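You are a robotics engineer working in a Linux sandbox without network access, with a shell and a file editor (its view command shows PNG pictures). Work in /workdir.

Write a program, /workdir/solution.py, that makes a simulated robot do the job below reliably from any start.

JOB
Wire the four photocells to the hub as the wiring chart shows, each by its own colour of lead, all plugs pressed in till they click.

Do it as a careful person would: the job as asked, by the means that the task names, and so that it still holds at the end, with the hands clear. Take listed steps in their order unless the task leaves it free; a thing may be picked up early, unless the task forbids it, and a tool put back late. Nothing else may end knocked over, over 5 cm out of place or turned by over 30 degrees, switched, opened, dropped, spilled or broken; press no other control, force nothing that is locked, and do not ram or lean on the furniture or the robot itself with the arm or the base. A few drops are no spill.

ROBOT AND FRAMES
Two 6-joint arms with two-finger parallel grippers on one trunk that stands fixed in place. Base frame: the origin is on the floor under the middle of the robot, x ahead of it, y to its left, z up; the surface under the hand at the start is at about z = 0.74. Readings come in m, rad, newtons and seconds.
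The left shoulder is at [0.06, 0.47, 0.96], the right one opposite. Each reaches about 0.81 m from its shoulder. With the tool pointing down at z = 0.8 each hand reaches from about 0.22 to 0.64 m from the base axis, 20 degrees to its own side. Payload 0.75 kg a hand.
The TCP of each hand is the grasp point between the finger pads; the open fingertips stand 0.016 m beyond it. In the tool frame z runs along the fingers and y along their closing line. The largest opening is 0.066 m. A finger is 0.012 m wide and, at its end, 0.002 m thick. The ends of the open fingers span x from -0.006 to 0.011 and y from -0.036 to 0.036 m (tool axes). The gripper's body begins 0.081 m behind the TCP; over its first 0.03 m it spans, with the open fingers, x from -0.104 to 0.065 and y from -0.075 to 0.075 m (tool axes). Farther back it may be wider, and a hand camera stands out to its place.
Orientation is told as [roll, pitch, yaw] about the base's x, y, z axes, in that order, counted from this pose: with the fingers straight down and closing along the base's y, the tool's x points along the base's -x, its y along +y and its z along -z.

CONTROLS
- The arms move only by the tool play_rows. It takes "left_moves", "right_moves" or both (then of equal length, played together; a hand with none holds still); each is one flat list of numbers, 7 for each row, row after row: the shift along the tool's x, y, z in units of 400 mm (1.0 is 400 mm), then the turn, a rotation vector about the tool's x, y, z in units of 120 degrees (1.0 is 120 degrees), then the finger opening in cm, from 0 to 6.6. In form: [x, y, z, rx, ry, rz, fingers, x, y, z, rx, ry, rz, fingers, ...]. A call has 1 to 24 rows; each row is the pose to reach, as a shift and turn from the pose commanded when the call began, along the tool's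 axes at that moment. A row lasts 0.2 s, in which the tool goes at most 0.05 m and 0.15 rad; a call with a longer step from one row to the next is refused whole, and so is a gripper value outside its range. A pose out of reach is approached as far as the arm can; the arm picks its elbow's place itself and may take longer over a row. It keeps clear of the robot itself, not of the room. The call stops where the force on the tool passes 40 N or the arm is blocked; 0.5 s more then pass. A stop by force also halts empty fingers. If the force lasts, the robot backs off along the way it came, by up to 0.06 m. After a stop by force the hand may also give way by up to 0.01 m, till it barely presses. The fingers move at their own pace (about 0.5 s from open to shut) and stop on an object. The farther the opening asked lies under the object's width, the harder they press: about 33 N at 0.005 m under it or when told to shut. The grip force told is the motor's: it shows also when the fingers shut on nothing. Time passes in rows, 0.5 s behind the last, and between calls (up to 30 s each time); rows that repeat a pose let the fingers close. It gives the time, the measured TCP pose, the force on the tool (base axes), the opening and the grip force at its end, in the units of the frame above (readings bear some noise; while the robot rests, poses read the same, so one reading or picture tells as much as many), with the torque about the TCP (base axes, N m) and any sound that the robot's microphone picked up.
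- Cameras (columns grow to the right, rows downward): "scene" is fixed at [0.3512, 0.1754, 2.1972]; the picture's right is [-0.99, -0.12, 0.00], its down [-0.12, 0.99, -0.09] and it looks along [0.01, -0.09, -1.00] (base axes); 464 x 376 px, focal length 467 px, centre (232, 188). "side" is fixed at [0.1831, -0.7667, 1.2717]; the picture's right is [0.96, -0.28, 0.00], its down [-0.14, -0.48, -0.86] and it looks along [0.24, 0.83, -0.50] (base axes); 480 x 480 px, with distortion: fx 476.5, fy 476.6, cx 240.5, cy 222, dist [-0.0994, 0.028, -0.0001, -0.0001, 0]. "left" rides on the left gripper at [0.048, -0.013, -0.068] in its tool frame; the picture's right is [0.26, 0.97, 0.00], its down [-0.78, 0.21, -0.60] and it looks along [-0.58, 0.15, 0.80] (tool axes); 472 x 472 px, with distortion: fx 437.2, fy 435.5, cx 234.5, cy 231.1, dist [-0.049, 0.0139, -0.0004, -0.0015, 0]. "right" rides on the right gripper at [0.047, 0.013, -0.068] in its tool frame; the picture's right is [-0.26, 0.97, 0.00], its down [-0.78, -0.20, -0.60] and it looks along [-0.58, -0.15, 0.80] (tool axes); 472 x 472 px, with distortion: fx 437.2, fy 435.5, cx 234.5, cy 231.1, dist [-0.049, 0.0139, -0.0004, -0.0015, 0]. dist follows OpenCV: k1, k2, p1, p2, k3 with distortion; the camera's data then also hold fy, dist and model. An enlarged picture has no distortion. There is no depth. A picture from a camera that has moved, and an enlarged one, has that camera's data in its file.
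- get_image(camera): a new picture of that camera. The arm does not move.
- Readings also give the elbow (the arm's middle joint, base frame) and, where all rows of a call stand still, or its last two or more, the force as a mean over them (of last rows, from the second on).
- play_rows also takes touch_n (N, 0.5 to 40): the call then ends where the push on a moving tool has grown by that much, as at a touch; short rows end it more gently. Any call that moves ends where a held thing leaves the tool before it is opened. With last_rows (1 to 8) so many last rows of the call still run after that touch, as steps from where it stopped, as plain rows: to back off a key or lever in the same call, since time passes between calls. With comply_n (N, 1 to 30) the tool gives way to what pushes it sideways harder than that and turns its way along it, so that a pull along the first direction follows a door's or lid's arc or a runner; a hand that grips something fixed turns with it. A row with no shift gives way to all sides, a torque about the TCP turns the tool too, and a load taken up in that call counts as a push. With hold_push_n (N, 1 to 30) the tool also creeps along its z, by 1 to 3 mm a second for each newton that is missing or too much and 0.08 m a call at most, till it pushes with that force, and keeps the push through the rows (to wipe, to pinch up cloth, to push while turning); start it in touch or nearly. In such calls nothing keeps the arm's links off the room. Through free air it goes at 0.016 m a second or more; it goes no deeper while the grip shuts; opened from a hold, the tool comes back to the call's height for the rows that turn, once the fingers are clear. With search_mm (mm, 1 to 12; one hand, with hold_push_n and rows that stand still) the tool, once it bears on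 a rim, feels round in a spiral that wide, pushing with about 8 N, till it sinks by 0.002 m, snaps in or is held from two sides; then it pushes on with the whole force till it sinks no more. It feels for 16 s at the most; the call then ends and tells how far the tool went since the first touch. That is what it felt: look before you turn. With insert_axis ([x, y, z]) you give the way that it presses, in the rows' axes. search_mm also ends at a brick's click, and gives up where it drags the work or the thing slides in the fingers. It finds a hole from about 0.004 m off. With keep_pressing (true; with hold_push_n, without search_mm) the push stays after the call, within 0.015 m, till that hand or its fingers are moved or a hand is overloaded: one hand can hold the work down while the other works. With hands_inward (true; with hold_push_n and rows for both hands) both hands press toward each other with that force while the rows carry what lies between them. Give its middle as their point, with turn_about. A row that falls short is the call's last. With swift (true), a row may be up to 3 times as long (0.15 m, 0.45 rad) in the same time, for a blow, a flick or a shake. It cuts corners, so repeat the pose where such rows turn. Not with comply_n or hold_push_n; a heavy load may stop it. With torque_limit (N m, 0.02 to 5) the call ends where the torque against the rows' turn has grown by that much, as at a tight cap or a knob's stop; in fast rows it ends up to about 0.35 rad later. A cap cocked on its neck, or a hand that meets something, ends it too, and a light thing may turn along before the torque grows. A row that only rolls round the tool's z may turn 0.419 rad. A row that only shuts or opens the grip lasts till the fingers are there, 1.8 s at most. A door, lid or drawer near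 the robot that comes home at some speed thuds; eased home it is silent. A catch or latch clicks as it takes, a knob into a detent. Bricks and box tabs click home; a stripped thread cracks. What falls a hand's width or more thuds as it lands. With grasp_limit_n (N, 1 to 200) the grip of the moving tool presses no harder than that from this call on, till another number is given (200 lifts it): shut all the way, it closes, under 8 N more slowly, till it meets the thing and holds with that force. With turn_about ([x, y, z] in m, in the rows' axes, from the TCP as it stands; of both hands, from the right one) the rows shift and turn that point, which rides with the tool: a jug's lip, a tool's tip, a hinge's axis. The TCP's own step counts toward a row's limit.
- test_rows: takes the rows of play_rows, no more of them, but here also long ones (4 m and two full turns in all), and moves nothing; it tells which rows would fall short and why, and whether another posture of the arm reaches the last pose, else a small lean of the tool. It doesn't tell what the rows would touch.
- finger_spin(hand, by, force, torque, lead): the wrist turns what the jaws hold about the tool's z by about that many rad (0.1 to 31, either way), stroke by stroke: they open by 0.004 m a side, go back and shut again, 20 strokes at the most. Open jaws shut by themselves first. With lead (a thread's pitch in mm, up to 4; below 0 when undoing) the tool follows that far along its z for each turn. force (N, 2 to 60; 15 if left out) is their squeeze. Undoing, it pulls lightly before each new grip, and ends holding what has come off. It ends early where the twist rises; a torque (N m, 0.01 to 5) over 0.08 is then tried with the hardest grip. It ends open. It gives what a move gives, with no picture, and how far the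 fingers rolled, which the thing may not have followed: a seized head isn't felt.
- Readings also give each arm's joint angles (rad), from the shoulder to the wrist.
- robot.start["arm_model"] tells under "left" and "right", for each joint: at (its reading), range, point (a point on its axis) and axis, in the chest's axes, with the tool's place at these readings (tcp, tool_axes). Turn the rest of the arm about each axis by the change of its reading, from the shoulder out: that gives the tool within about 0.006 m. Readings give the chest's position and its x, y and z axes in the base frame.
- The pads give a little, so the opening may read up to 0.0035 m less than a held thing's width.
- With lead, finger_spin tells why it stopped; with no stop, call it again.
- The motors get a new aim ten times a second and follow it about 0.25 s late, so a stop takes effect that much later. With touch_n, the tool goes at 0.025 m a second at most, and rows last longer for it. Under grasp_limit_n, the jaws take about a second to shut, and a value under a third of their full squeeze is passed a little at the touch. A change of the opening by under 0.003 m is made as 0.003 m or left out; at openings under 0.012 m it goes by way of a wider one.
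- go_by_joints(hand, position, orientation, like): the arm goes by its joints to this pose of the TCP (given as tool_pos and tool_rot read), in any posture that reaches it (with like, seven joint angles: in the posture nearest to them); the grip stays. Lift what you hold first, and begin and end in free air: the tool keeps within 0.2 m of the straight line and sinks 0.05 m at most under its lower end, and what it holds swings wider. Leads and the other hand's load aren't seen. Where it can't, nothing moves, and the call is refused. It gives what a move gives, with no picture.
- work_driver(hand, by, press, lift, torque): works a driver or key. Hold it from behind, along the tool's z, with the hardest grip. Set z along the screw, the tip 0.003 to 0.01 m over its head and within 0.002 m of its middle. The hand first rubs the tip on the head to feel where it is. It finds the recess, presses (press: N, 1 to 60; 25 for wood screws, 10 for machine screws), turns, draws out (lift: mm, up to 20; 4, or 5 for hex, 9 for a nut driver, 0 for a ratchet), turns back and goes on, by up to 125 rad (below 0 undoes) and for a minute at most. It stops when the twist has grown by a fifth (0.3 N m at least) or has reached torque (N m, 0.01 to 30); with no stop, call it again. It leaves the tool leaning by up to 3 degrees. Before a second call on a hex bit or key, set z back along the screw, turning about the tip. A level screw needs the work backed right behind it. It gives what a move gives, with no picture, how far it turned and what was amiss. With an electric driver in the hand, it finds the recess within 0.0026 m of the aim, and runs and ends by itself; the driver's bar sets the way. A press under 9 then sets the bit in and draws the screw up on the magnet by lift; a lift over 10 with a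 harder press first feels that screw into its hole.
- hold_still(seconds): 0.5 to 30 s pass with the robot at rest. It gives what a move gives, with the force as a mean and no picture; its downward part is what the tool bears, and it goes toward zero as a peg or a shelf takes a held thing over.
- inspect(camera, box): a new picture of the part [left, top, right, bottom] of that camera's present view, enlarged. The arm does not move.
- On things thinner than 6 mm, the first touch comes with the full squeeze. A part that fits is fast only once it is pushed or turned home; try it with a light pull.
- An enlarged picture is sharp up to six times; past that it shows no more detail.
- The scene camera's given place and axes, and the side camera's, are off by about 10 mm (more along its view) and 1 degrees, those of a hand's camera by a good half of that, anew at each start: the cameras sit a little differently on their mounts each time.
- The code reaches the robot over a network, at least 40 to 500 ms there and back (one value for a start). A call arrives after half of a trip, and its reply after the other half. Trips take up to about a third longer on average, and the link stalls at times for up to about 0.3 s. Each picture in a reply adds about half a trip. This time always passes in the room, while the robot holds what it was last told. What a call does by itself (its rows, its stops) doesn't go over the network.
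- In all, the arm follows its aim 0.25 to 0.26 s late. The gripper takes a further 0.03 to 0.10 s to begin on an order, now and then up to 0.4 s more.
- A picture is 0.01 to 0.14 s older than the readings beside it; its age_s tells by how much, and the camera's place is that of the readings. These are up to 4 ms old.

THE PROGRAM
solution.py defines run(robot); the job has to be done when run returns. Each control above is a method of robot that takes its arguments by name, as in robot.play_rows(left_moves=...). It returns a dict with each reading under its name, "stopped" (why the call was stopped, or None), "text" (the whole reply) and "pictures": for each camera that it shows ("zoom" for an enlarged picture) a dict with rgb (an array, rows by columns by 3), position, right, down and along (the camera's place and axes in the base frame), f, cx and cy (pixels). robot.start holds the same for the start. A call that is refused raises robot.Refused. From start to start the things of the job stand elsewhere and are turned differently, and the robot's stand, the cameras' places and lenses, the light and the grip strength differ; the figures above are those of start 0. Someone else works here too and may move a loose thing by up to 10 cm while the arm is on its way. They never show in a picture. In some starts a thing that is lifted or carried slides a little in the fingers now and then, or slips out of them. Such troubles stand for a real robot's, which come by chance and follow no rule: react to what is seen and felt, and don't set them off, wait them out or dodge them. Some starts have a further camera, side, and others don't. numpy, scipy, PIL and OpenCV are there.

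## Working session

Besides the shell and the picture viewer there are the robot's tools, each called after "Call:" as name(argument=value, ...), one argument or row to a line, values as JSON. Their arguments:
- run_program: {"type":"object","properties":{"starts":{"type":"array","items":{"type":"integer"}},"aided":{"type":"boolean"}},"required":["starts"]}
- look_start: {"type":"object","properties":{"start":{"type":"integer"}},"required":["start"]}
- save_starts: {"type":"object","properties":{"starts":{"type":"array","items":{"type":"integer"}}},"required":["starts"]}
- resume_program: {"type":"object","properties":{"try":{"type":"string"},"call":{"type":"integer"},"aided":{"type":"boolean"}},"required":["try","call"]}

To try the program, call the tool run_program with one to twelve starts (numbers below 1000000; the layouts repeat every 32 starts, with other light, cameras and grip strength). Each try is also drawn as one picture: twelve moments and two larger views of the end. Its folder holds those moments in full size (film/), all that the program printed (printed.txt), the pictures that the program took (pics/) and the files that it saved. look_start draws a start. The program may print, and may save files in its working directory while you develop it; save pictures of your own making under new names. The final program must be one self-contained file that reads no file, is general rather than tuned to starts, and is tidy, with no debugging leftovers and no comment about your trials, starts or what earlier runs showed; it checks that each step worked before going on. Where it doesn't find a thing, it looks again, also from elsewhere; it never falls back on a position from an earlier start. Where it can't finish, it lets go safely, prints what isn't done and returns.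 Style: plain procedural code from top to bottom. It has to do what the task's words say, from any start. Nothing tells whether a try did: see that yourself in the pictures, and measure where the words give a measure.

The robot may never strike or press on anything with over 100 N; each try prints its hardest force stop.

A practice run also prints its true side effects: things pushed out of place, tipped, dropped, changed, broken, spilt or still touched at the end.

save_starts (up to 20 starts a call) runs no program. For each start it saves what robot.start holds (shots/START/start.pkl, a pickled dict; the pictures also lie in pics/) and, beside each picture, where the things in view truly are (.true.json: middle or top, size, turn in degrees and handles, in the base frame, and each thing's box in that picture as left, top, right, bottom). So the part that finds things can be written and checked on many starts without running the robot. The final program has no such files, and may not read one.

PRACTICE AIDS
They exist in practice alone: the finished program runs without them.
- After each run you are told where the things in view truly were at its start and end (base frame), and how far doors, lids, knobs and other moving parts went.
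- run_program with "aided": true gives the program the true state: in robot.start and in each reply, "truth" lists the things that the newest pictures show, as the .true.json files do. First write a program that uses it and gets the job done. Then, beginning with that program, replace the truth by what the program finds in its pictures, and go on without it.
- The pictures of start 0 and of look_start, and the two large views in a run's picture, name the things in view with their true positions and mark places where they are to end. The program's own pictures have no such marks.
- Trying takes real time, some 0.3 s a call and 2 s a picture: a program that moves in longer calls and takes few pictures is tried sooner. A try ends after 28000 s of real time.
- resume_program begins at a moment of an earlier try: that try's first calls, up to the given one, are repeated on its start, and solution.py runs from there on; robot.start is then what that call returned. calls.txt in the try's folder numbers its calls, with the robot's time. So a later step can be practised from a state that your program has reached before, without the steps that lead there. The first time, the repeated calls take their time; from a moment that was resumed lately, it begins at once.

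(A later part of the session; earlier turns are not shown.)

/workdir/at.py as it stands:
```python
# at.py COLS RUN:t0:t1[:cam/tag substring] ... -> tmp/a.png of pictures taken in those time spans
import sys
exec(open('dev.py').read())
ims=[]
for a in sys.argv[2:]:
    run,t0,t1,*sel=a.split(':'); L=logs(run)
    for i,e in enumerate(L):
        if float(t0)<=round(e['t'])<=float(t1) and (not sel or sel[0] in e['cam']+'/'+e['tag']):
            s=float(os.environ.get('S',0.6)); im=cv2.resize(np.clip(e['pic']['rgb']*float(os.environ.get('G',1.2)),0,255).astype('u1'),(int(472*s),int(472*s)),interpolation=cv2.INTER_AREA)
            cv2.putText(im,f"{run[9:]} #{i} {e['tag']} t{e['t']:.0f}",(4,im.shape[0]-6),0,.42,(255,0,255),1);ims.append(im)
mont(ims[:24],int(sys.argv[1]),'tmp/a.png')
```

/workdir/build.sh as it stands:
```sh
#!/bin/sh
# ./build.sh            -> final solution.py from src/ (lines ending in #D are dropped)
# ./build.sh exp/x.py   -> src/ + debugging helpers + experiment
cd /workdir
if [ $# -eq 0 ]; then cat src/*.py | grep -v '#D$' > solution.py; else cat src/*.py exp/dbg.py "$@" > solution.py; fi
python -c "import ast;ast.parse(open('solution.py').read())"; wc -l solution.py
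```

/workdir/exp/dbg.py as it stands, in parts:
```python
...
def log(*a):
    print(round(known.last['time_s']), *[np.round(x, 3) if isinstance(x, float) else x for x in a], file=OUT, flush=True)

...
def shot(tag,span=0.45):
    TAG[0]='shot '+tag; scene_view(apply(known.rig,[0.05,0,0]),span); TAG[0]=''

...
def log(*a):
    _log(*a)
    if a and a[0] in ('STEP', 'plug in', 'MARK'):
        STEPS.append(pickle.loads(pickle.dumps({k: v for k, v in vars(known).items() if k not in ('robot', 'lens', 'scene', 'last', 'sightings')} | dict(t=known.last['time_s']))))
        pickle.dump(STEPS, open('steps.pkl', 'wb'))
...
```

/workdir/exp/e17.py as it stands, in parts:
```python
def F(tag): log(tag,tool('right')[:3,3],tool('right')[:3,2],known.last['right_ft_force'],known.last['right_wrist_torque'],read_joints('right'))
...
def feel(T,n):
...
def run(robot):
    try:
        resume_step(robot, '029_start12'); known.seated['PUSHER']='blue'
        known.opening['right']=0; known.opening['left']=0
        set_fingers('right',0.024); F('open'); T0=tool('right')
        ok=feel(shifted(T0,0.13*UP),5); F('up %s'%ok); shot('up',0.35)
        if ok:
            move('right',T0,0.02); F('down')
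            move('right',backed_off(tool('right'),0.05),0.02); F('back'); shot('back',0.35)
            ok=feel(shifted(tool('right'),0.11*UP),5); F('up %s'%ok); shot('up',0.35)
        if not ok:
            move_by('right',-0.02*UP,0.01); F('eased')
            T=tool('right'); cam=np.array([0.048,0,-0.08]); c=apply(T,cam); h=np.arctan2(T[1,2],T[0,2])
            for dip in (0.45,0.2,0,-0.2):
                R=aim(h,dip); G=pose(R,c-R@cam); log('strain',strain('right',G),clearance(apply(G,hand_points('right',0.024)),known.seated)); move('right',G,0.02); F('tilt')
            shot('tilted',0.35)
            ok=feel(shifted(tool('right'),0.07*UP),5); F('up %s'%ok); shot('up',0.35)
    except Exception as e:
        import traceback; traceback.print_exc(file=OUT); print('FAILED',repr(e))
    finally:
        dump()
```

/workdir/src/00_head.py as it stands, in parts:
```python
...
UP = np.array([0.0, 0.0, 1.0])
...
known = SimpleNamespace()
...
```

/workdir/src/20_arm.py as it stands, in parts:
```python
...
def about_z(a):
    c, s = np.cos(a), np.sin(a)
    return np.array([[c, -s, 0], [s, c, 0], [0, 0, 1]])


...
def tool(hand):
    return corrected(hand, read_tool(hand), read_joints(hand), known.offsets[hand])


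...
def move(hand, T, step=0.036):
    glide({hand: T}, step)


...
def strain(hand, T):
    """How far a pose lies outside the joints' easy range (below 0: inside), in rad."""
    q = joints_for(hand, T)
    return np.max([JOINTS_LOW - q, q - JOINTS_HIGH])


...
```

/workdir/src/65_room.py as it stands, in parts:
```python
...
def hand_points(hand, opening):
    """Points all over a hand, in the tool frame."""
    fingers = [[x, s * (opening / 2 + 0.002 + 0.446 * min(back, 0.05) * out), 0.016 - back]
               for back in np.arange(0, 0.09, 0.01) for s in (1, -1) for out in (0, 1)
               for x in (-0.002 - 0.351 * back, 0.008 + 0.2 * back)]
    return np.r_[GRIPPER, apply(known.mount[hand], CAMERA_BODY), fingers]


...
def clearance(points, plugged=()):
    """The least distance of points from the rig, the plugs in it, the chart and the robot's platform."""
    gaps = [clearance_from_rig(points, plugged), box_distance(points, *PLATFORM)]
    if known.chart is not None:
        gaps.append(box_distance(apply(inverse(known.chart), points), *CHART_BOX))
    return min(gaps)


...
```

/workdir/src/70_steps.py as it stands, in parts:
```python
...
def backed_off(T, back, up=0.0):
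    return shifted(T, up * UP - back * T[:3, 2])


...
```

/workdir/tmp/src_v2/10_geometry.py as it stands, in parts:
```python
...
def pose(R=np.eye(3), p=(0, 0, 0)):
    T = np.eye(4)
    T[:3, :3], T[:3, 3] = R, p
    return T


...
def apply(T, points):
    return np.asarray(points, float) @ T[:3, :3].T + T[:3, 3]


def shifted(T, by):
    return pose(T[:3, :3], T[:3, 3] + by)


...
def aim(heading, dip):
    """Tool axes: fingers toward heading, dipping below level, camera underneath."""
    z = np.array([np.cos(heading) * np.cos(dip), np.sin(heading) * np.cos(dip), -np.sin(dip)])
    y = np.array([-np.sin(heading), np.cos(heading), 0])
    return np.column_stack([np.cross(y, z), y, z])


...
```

View /workdir/tmp/a.png

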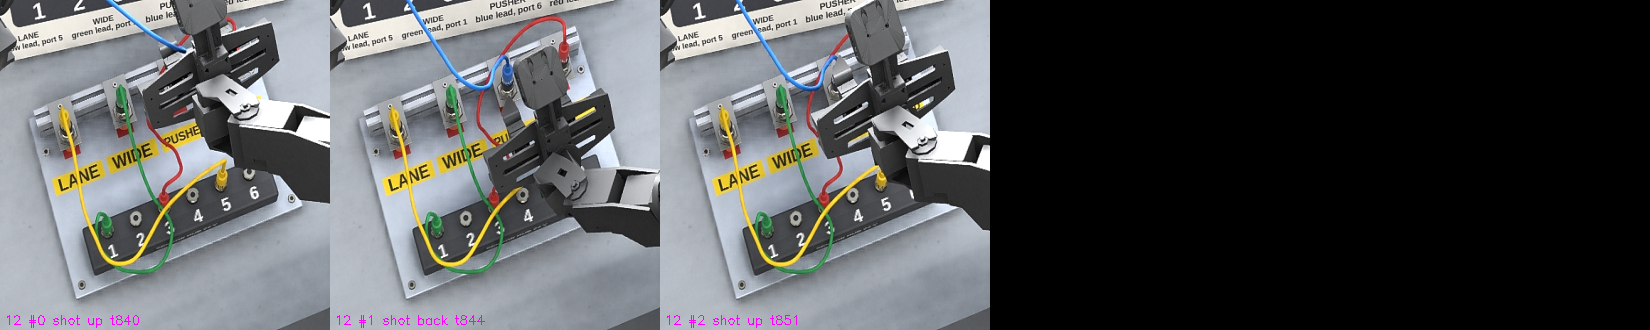

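```bash
cd /workdir && python - <<'E'
s=open('exp/e17.py').read()
a=s.index("        ok=feel(shifted(T0"); b=s.index("        if not ok:")
s=s[:a]+"""        move('right',backed_off(tool('right'),0.05),0.02); F('back'); shot('back',0.35)
        ok=feel(shifted(tool('right'),0.11*UP),4); F('up %s'%ok); shot('up',0.35)
"""+s[b:]
open('exp/e17.py','w').write(s)
E
./build.sh exp/e17.py
```

```text
1814 solution.py
```

Call:
resume_program(
  try="029_start12",
  call=482,
)

```text
start 12: the program ran to its end; ended at 854 s after 16 calls; force stops 0; side effects: yellow cell lead is still touched; blue cell lead is still touched; picture: runs/034_start12/film.png
truly, at the start (base frame, m): yellow lead middle [0.414, -0.465, 0.743]; yellow plug middle [0.301, -0.405, 0.746], turned -107.0 degrees; yellow plug middle [0.287, -0.451, 0.746], turned -107.0 degrees; green lead middle [0.4, 0.259, 0.743]; green plug middle [0.277, 0.222, 0.746], turned -63.0 degrees; green plug middle [0.299, 0.18, 0.746], turned -63.0 degrees; blue lead middle [0.44, 0.421, 0.743]; blue plug middle [0.317, 0.387, 0.746], turned -63.0 degrees; blue plug middle [0.338, 0.344, 0.746], turned -63.0 degrees; red lead middle [0.396, -0.264, 0.743]; red plug middle [0.269, -0.26, 0.746], turned -81.0 degrees; red plug middle [0.276, -0.307, 0.746], turned -81.0 degrees; wiring chart middle [0.653, -0.105, 0.873], turned -98.0 degrees
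truly, at the end (base frame, m): yellow lead middle [0.364, -0.065, 0.918]; yellow plug middle [0.461, 0.041, 0.837], turned -93.0 degrees; yellow plug middle [0.349, -0.127, 0.802], turned -64.0 degrees; green lead middle [0.353, -0.01, 0.828]; green plug middle [0.461, -0.033, 0.839], turned 50.0 degrees; green plug middle [0.35, 0.025, 0.801], turned -2.0 degrees; blue lead middle [0.452, -0.041, 1.013]; blue plug middle [0.462, -0.107, 0.837], turned 49.0 degrees; blue plug middle [0.522, 0.028, 1.04], turned 58.0 degrees; red lead middle [0.436, -0.1, 0.831]; red plug middle [0.351, -0.051, 0.802], turned 73.0 degrees; red plug middle [0.462, -0.181, 0.837], turned -80.0 degrees; wiring chart middle [0.653, -0.105, 0.873], turned -98.0 degrees
```

```bash
cd /workdir && cut -c1-180 runs/034_start12/trace.txt; S=0.7 G=1.3 python at.py 5 034_start12:0:2000
```

```text
832 open [ 0.4545 -0.1084  0.8474] [ 0.7659  0.075  -0.6385] [-1.1, -1.9, 3.0] [0.0, -0.06, -0.04] [ 0.969  0.55   1.784 -1.398  0.654  1.995]
834 back [ 0.4125 -0.1116  0.8723] [ 0.7588  0.0716 -0.6474] [4.5, 6.1, -4.8] [0.11, -0.02, 0.07] [ 1.049  0.433  1.885 -1.319  0.712  1.957]
836 lead-in [ 0.4117 -0.113   0.8918] [ 0.7612  0.0663 -0.6451] [0.9, -0.7, -5.4] [0.08, -0.07, 0.06] [ 1.051  0.387  1.878 -1.264  0.731  1.88 ]
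839 HEARD None STOP stopped in row 5 (right hand): the force on the tool changed by as much as was asked; the commanded pose now lies on the row's line, as far along as the tool go
839 up False [ 0.4124 -0.1152  0.9253] [ 0.762   0.0524 -0.6455] [2.3, 1.0, 0.3] [-0.16, -0.25, -0.14] [ 1.051  0.323  1.843 -1.155  0.782  1.742]
841 eased [ 0.4099 -0.1169  0.8987] [ 0.7532  0.0491 -0.656 ] [0.0, 0.6, 3.4] [-0.09, 0.05, -0.06] [ 1.051  0.367  1.874 -1.21   0.754  1.81 ]
841 strain -0.587 0.053
843 tilt [ 0.4105 -0.1192  0.9218] [ 0.898   0.0543 -0.4366] [1.1, 0.3, 3.2] [-0.06, 0.15, 0.04] [ 1.11   0.372  1.957 -1.581  0.906  2.227]
843 strain -0.415 0.064
845 tilt [ 0.4068 -0.1199  0.9459] [ 0.9777  0.063  -0.2002] [1.2, 0.8, 3.1] [-0.05, 0.12, 0.04] [ 1.155  0.405  2.012 -1.826  1.117  2.449]
845 strain -0.298 0.061
847 tilt [ 0.3982 -0.12    0.9629] [0.9979 0.0653 0.0037] [1.5, 0.3, 3.9] [-0.07, 0.18, 0.01] [ 1.185  0.456  2.039 -1.96   1.321  2.564]
847 strain -0.217 0.06
848 tilt [ 0.3881 -0.1214  0.9777] [0.9779 0.0639 0.1989] [0.2, 0.0, 3.0] [-0.07, 0.11, -0.02] [ 1.201  0.517  2.049 -2.059  1.527  2.644]
851 lead-in [ 0.3874 -0.123   0.9963] [0.9776 0.0665 0.1997] [2.2, 5.7, -5.3] [0.16, -0.06, -0.08] [ 1.201  0.461  2.059 -2.061  1.508  2.606]
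854 HEARD None STOP stopped in row 6 (right hand): the force on the tool changed by as much as was asked; the commanded pose now lies on the row's line, as far along as the tool go
854 up False [ 0.388  -0.122   1.0319] [0.9773 0.0577 0.2036] [-0.5, -3.4, 2.1] [-0.13, 0.05, 0.09] [ 1.201  0.372  2.044 -2.047  1.468  2.51 ]
```

View /workdir/tmp/a.png

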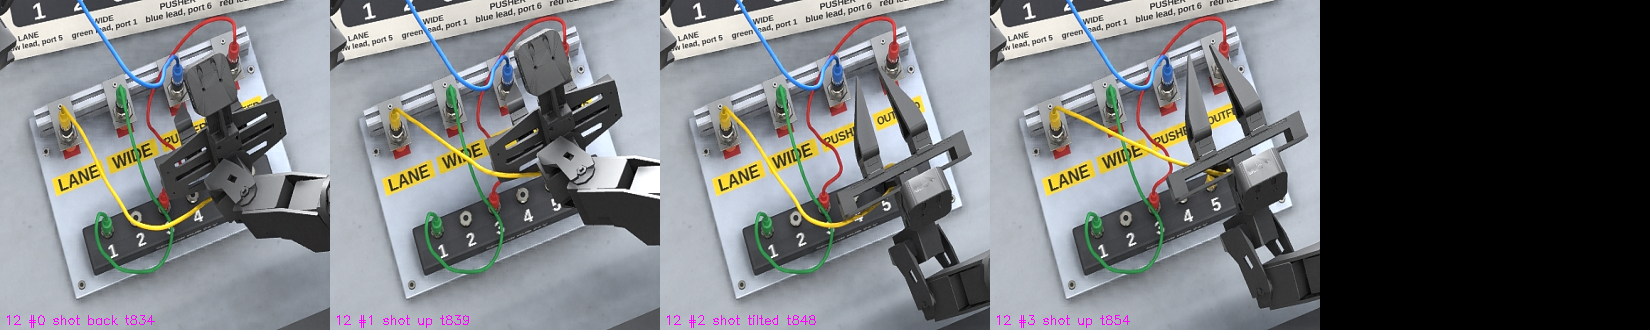

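```bash
cd /workdir && python - <<'E'
s=open('exp/e17.py').read()
a=s.index("            for dip in"); b=s.index("            shot('tilted'")
s=s[:a]+"""            for dip,fw in ((0.4,0.04),(0.2,0.08),(0,0.12)):
                R=aim(h,dip); G=pose(R,c+fw*about_z(h)[:,0]-R@cam); log('strain',strain('right',G),clearance(apply(G,hand_points('right',0.024)),known.seated)); move('right',G,0.02); F('tilt')
"""+s[b:]
s=s.replace("0.07*UP),5)","0.1*UP),4)")
open('exp/e17.py','w').write(s)
E
./build.sh exp/e17.py
```

```text
1814 solution.py
```

Call:
resume_program(
  try="029_start12",
  call=482,
)

```text
start 12: the program ran to its end; ended at 854 s after 15 calls; force stops 0; side effects: blue cell lead is still touched; picture: runs/035_start12/film.png
truly, at the start (base frame, m): yellow lead middle [0.414, -0.465, 0.743]; yellow plug middle [0.301, -0.405, 0.746], turned -107.0 degrees; yellow plug middle [0.287, -0.451, 0.746], turned -107.0 degrees; green lead middle [0.4, 0.259, 0.743]; green plug middle [0.277, 0.222, 0.746], turned -63.0 degrees; green plug middle [0.299, 0.18, 0.746], turned -63.0 degrees; blue lead middle [0.44, 0.421, 0.743]; blue plug middle [0.317, 0.387, 0.746], turned -63.0 degrees; blue plug middle [0.338, 0.344, 0.746], turned -63.0 degrees; red lead middle [0.396, -0.264, 0.743]; red plug middle [0.269, -0.26, 0.746], turned -81.0 degrees; red plug middle [0.276, -0.307, 0.746], turned -81.0 degrees; wiring chart middle [0.653, -0.105, 0.873], turned -98.0 degrees
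truly, at the end (base frame, m): yellow lead middle [0.353, -0.025, 0.903]; yellow plug middle [0.461, 0.041, 0.837], turned -93.0 degrees; yellow plug middle [0.349, -0.127, 0.802], turned -64.0 degrees; green lead middle [0.353, -0.01, 0.828]; green plug middle [0.461, -0.033, 0.839], turned 50.0 degrees; green plug middle [0.35, 0.025, 0.801], turned -2.0 degrees; blue lead middle [0.469, -0.043, 1.021]; blue plug middle [0.462, -0.107, 0.837], turned 49.0 degrees; blue plug middle [0.524, 0.033, 1.04], turned 26.0 degrees; red lead middle [0.436, -0.1, 0.831]; red plug middle [0.351, -0.051, 0.802], turned 73.0 degrees; red plug middle [0.462, -0.181, 0.837], turned -80.0 degrees; wiring chart middle [0.653, -0.105, 0.873], turned -98.0 degrees
```

```bash
cd /workdir && cut -c1-180 runs/035_start12/trace.txt | tail -12; S=0.7 G=1.3 python at.py 5 035_start12:0:2000
```

```text
836 lead-in [ 0.4117 -0.113   0.8918] [ 0.7612  0.0663 -0.6451] [0.9, -0.7, -5.4] [0.08, -0.07, 0.06] [ 1.051  0.387  1.878 -1.264  0.731  1.88 ]
839 HEARD None STOP stopped in row 5 (right hand): the force on the tool changed by as much as was asked; the commanded pose now lies on the row's line, as far along as the tool go
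839 up False [ 0.4124 -0.1152  0.9253] [ 0.762   0.0524 -0.6455] [2.3, 1.0, 0.3] [-0.16, -0.25, -0.14] [ 1.051  0.323  1.843 -1.155  0.782  1.742]
841 eased [ 0.4099 -0.1169  0.8987] [ 0.7532  0.0491 -0.656 ] [0.0, 0.6, 3.4] [-0.09, 0.05, -0.06] [ 1.051  0.367  1.874 -1.21   0.754  1.81 ]
841 strain -0.56 0.045
843 tilt [ 0.449  -0.115   0.9249] [ 0.9178  0.0606 -0.3924] [0.2, 1.1, 3.1] [-0.05, 0.15, 0.05] [ 1.037  0.431  1.876 -1.672  0.874  2.238]
843 strain -0.474 0.052
845 tilt [ 0.4853 -0.115   0.9474] [ 0.9776  0.0672 -0.1994] [-3.9, -5.2, 2.6] [-0.04, 0.12, 0.09] [ 0.984  0.497  1.829 -1.922  0.976  2.384]
845 strain -0.36 0.026
847 tilt [ 0.5184 -0.1128  0.9628] [ 0.9979  0.0642 -0.0022] [-4.3, -4.1, 3.5] [-0.09, 0.16, 0.04] [ 0.932  0.597  1.745 -2.122  1.103  2.505]
849 lead-in [ 0.5192 -0.1134  0.9788] [ 0.9983  0.0581 -0.0036] [0.3, 0.0, -4.9] [0.07, -0.08, 0.0] [ 0.93   0.562  1.74  -2.101  1.084  2.457]
853 up True [ 0.5192 -0.1149  1.0619] [ 0.9983  0.0585 -0.0022] [-0.3, 0.5, -4.9] [0.08, -0.08, -0.05] [ 0.929  0.398  1.691 -1.986  0.988  2.236]
```

View /workdir/tmp/a.png

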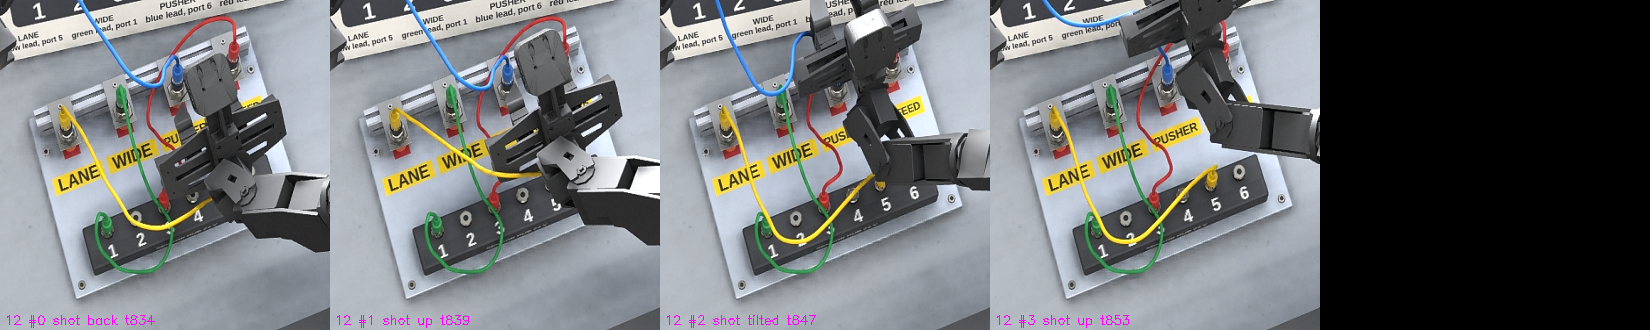

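```bash
cd /workdir
awk '$1>=1125 && $1<=1215' runs/029_start19/trace.txt | grep -v -E "hanging|pick error|grip" | cut -c1-130 | head -22; awk '$1>=215 && $1<=300' runs/029_start16/trace.txt | grep -v -E "hanging|pick error|grip" | cut -c1-150; S=0.85 G=1.3 python at.py 4 029_start19:347:347 029_start19:1140:1177 029_start16:280:288
```

```text
1141 STEP green ['left', 'right'] {'left': None, 'right': None} ['port 1']
1141 pick right plug [ 0.4318 -0.1138  0.7463] [-0.5    0.866  0.   ] 1.6
1151 pick right plug [ 0.4328 -0.1147  0.7463] [-0.5    0.866  0.   ] 1.6
1161 STEP green ['left', 'right'] {'left': None, 'right': 'plug'} ['port 1']
1161 plug in right port 1 45.0 0.179
1167 HEARD None STOP stopped in row 18 (right hand): the force on the tool passed its limit at 49 N (the readings are from after t
1167 TROUBLE stopped in row 18 (right hand): the force on the tool passed its limit at 49 N (the readings are from after the stop)
1169 STEP green ['left', 'right'] {'left': None, 'right': 'plug'} ['port 1']
1169 plug in right port 1 45.0 0.179
1172 HEARD None STOP stopped in row 9 (right hand): the arm was blocked (hand on something outside); the commanded pose is now the
1172 TROUBLE stopped in row 9 (right hand): the arm was blocked (hand on something outside); the commanded pose is now the measure
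1174 STEP green ['left', 'right'] {'left': None, 'right': 'plug'} ['port 1']
1174 plug in right port 1 45.0 0.179
1176 HEARD None STOP stopped in row 7 (right hand): the force on the tool passed its limit at 60 N (the readings are from after th
1176 TROUBLE stopped in row 7 (right hand): the force on the tool passed its limit at 60 N (the readings are from after the stop);
1194 STEP green ['left', 'right'] {'left': None, 'right': None} ['port 1']
1194 pick right plug [ 0.4248 -0.116   0.7463] [-0.5    0.866  0.   ] 1.6
1204 pick right plug [ 0.4252 -0.1163  0.7463] [-0.5    0.866  0.   ] 1.6
1214 STEP green ['left', 'right'] {'left': None, 'right': 'plug'} ['port 1']
1214 plug in right port 1 45.0 0.189
226 STEP red ['left', 'right'] {'left': None, 'right': None} ['OUTFEED', 'port 3']
226 pick right plug [ 0.4814 -0.1683  0.7463] [ 0.9397 -0.342   0.    ] 1.9
238 pick right plug [ 0.4795 -0.1658  0.7463] [ 0.9397 -0.342   0.    ] 1.9
245 STEP red ['left', 'right'] {'left': None, 'right': 'plug'} ['OUTFEED', 'port 3']
275 drop plug [-0.0099 -0.0238  0.4431]
278 gap 0.237
279 STEP red ['left', 'right'] {'left': 'neck', 'right': 'plug'} ['OUTFEED', 'port 3']
287 held [-2.5166 -0.0236  9.7429] [0.7395 0.0114 0.6731] tip moved [-8.2805  0.2608 -0.248 ] 0.419
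287 TROUBLE the red plug does not show between the fingers
288 STEP red ['left', 'right'] {'left': 'neck', 'right': 'plug'} ['OUTFEED', 'port 3']
288 held [-2.4707 -0.0001  9.6742] [0.7407 0.0129 0.6717] tip moved [-8.204   0.3228 -0.351 ] 0.431
288 TROUBLE the red plug does not show between the fingers
290 STEP red ['left', 'right'] {'left': 'neck', 'right': 'plug'} ['OUTFEED', 'port 3']
290 held [-2.7582 -0.07   10.0632] [0.7312 0.0103 0.6821] tip moved [-8.7301  0.187   0.2986] 0.404
290 TROUBLE the red plug does not show between the fingers
```

View /workdir/tmp/a.png

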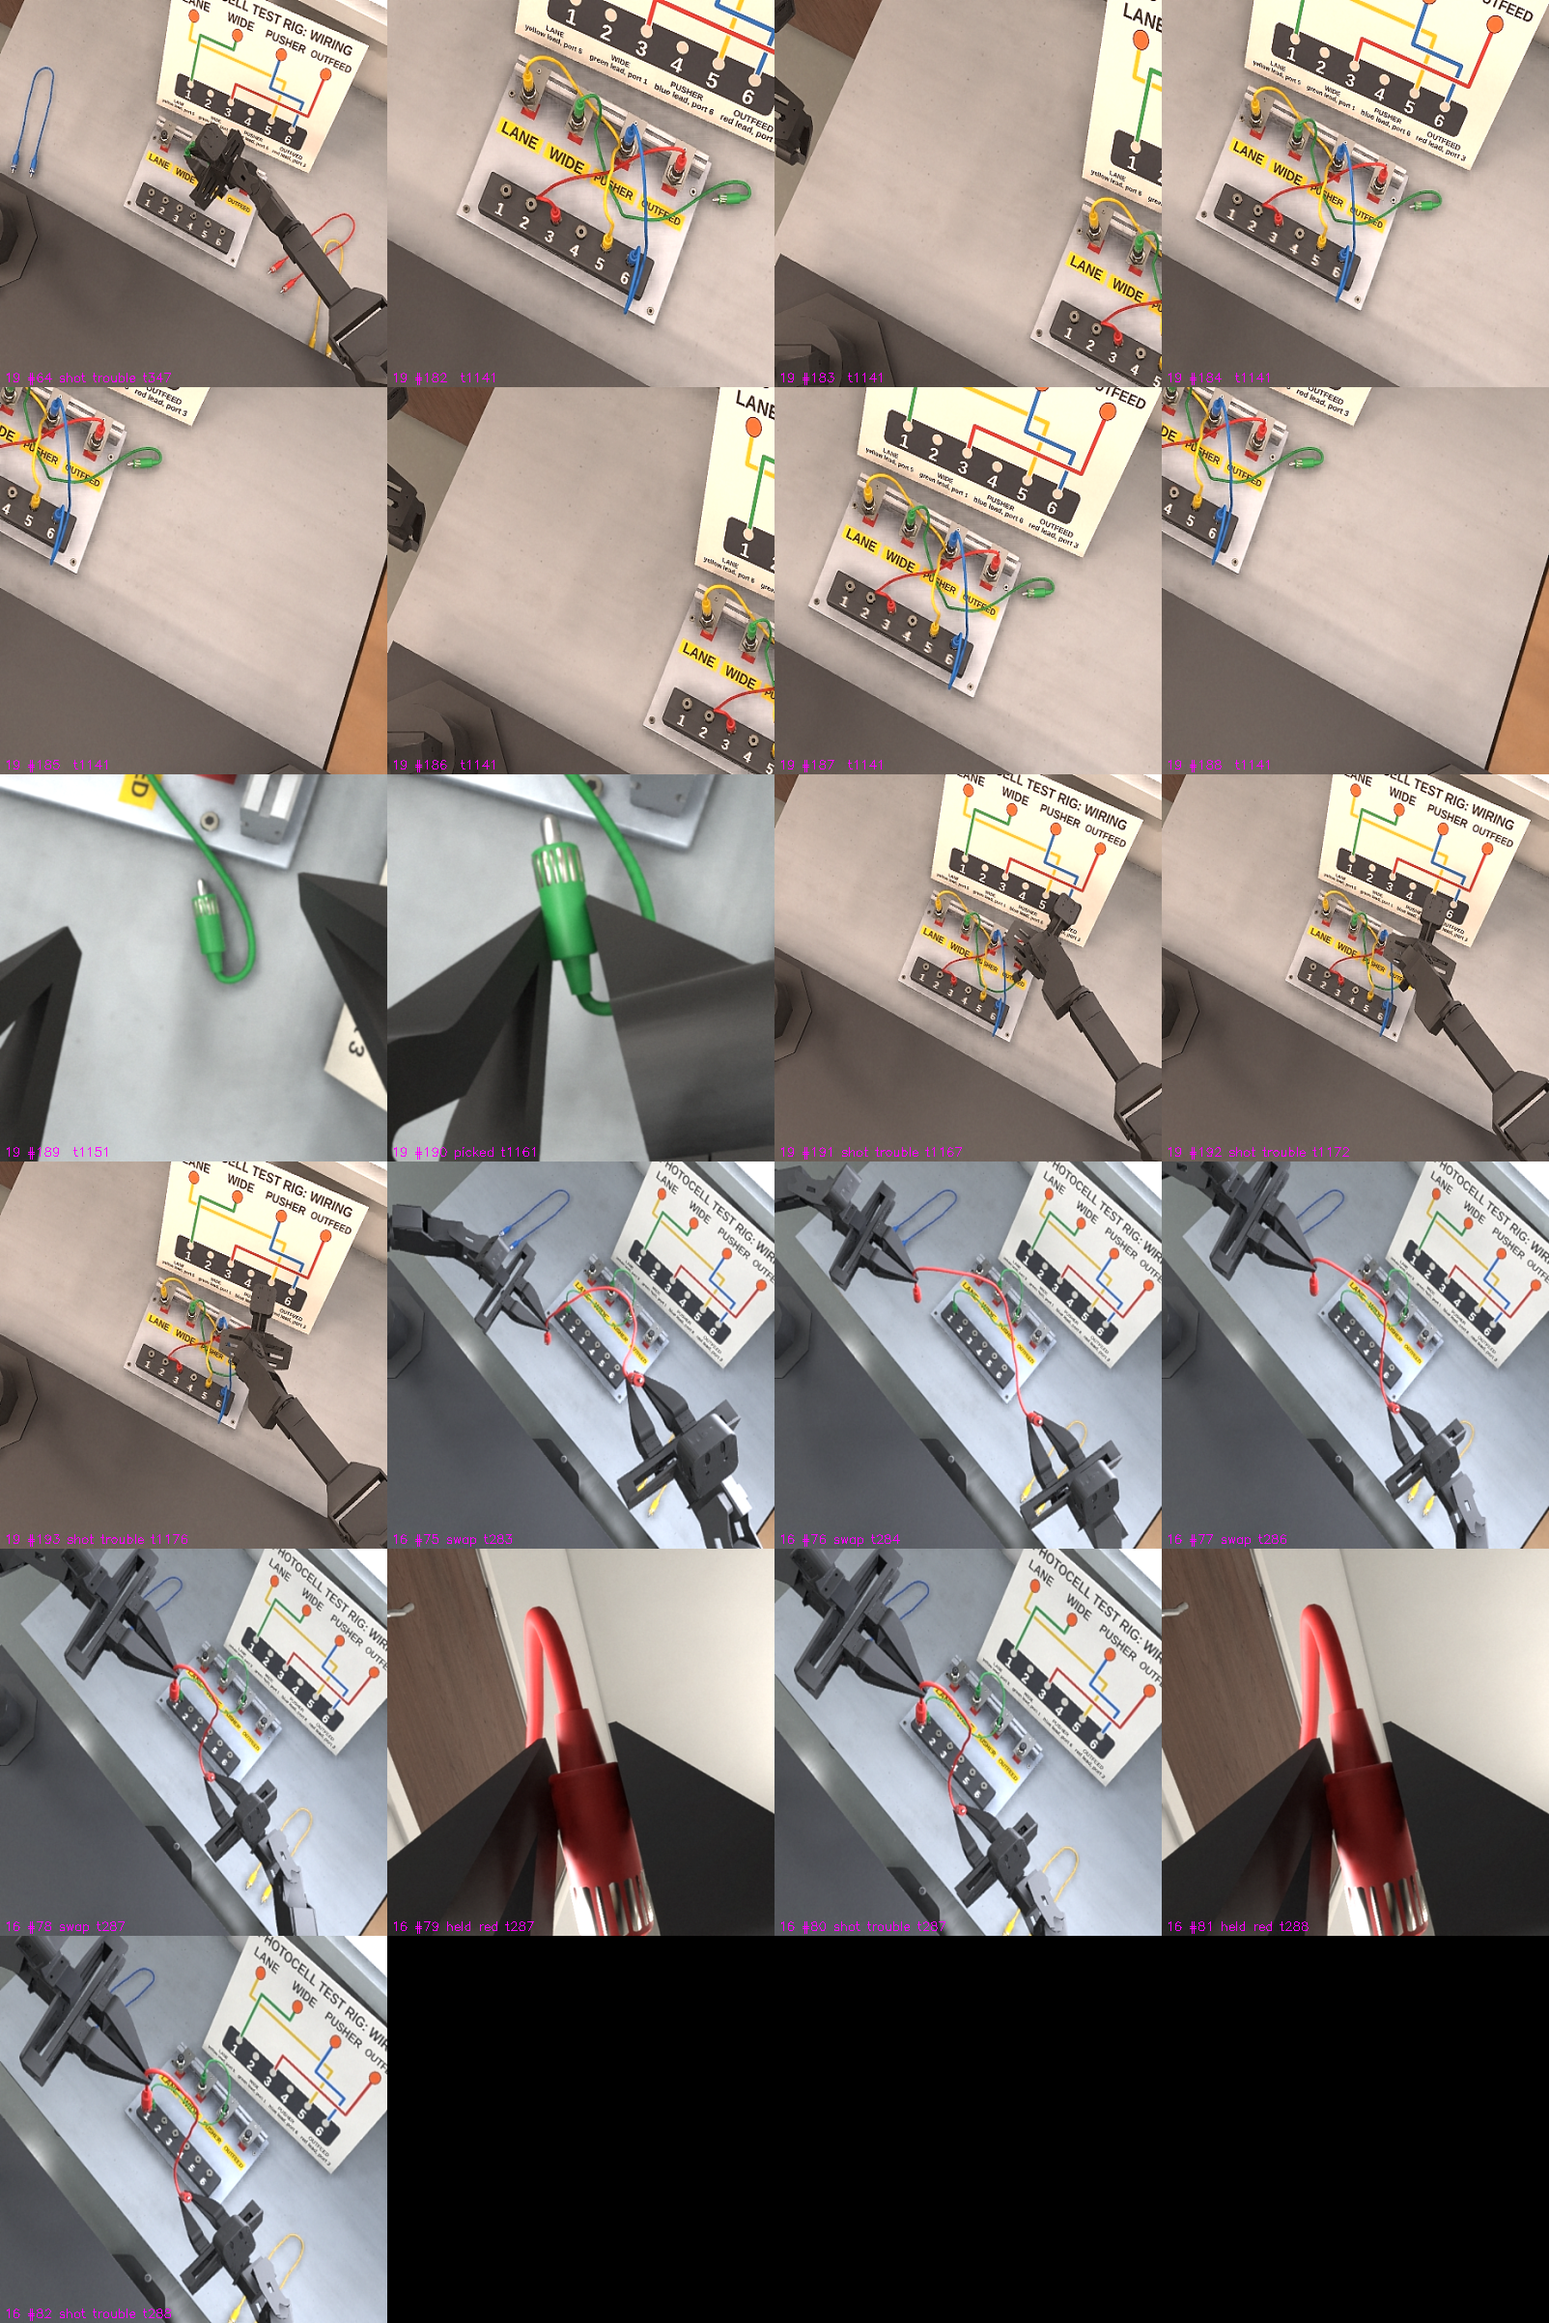

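```bash
cd /workdir
grep -E "pick " runs/029_start19/trace.txt | head -4;  S=0.8 G=1.2 python at.py 5 029_start16:226:246 029_start19:95:124
```

```text
100 pick left plug [0.2136 0.2473 0.7463] [-1.  0.  0.] 1.685
113 pick left plug [0.2132 0.2479 0.7463] [-1.  0.  0.] 1.713
118 pick error [-0.0016  0.0006 -0.0001] [-4.3, 2.9, 6.7]
120 pick error [-0.0014  0.0003 -0.0001] [-5.6, 6.4, 13.7]
```

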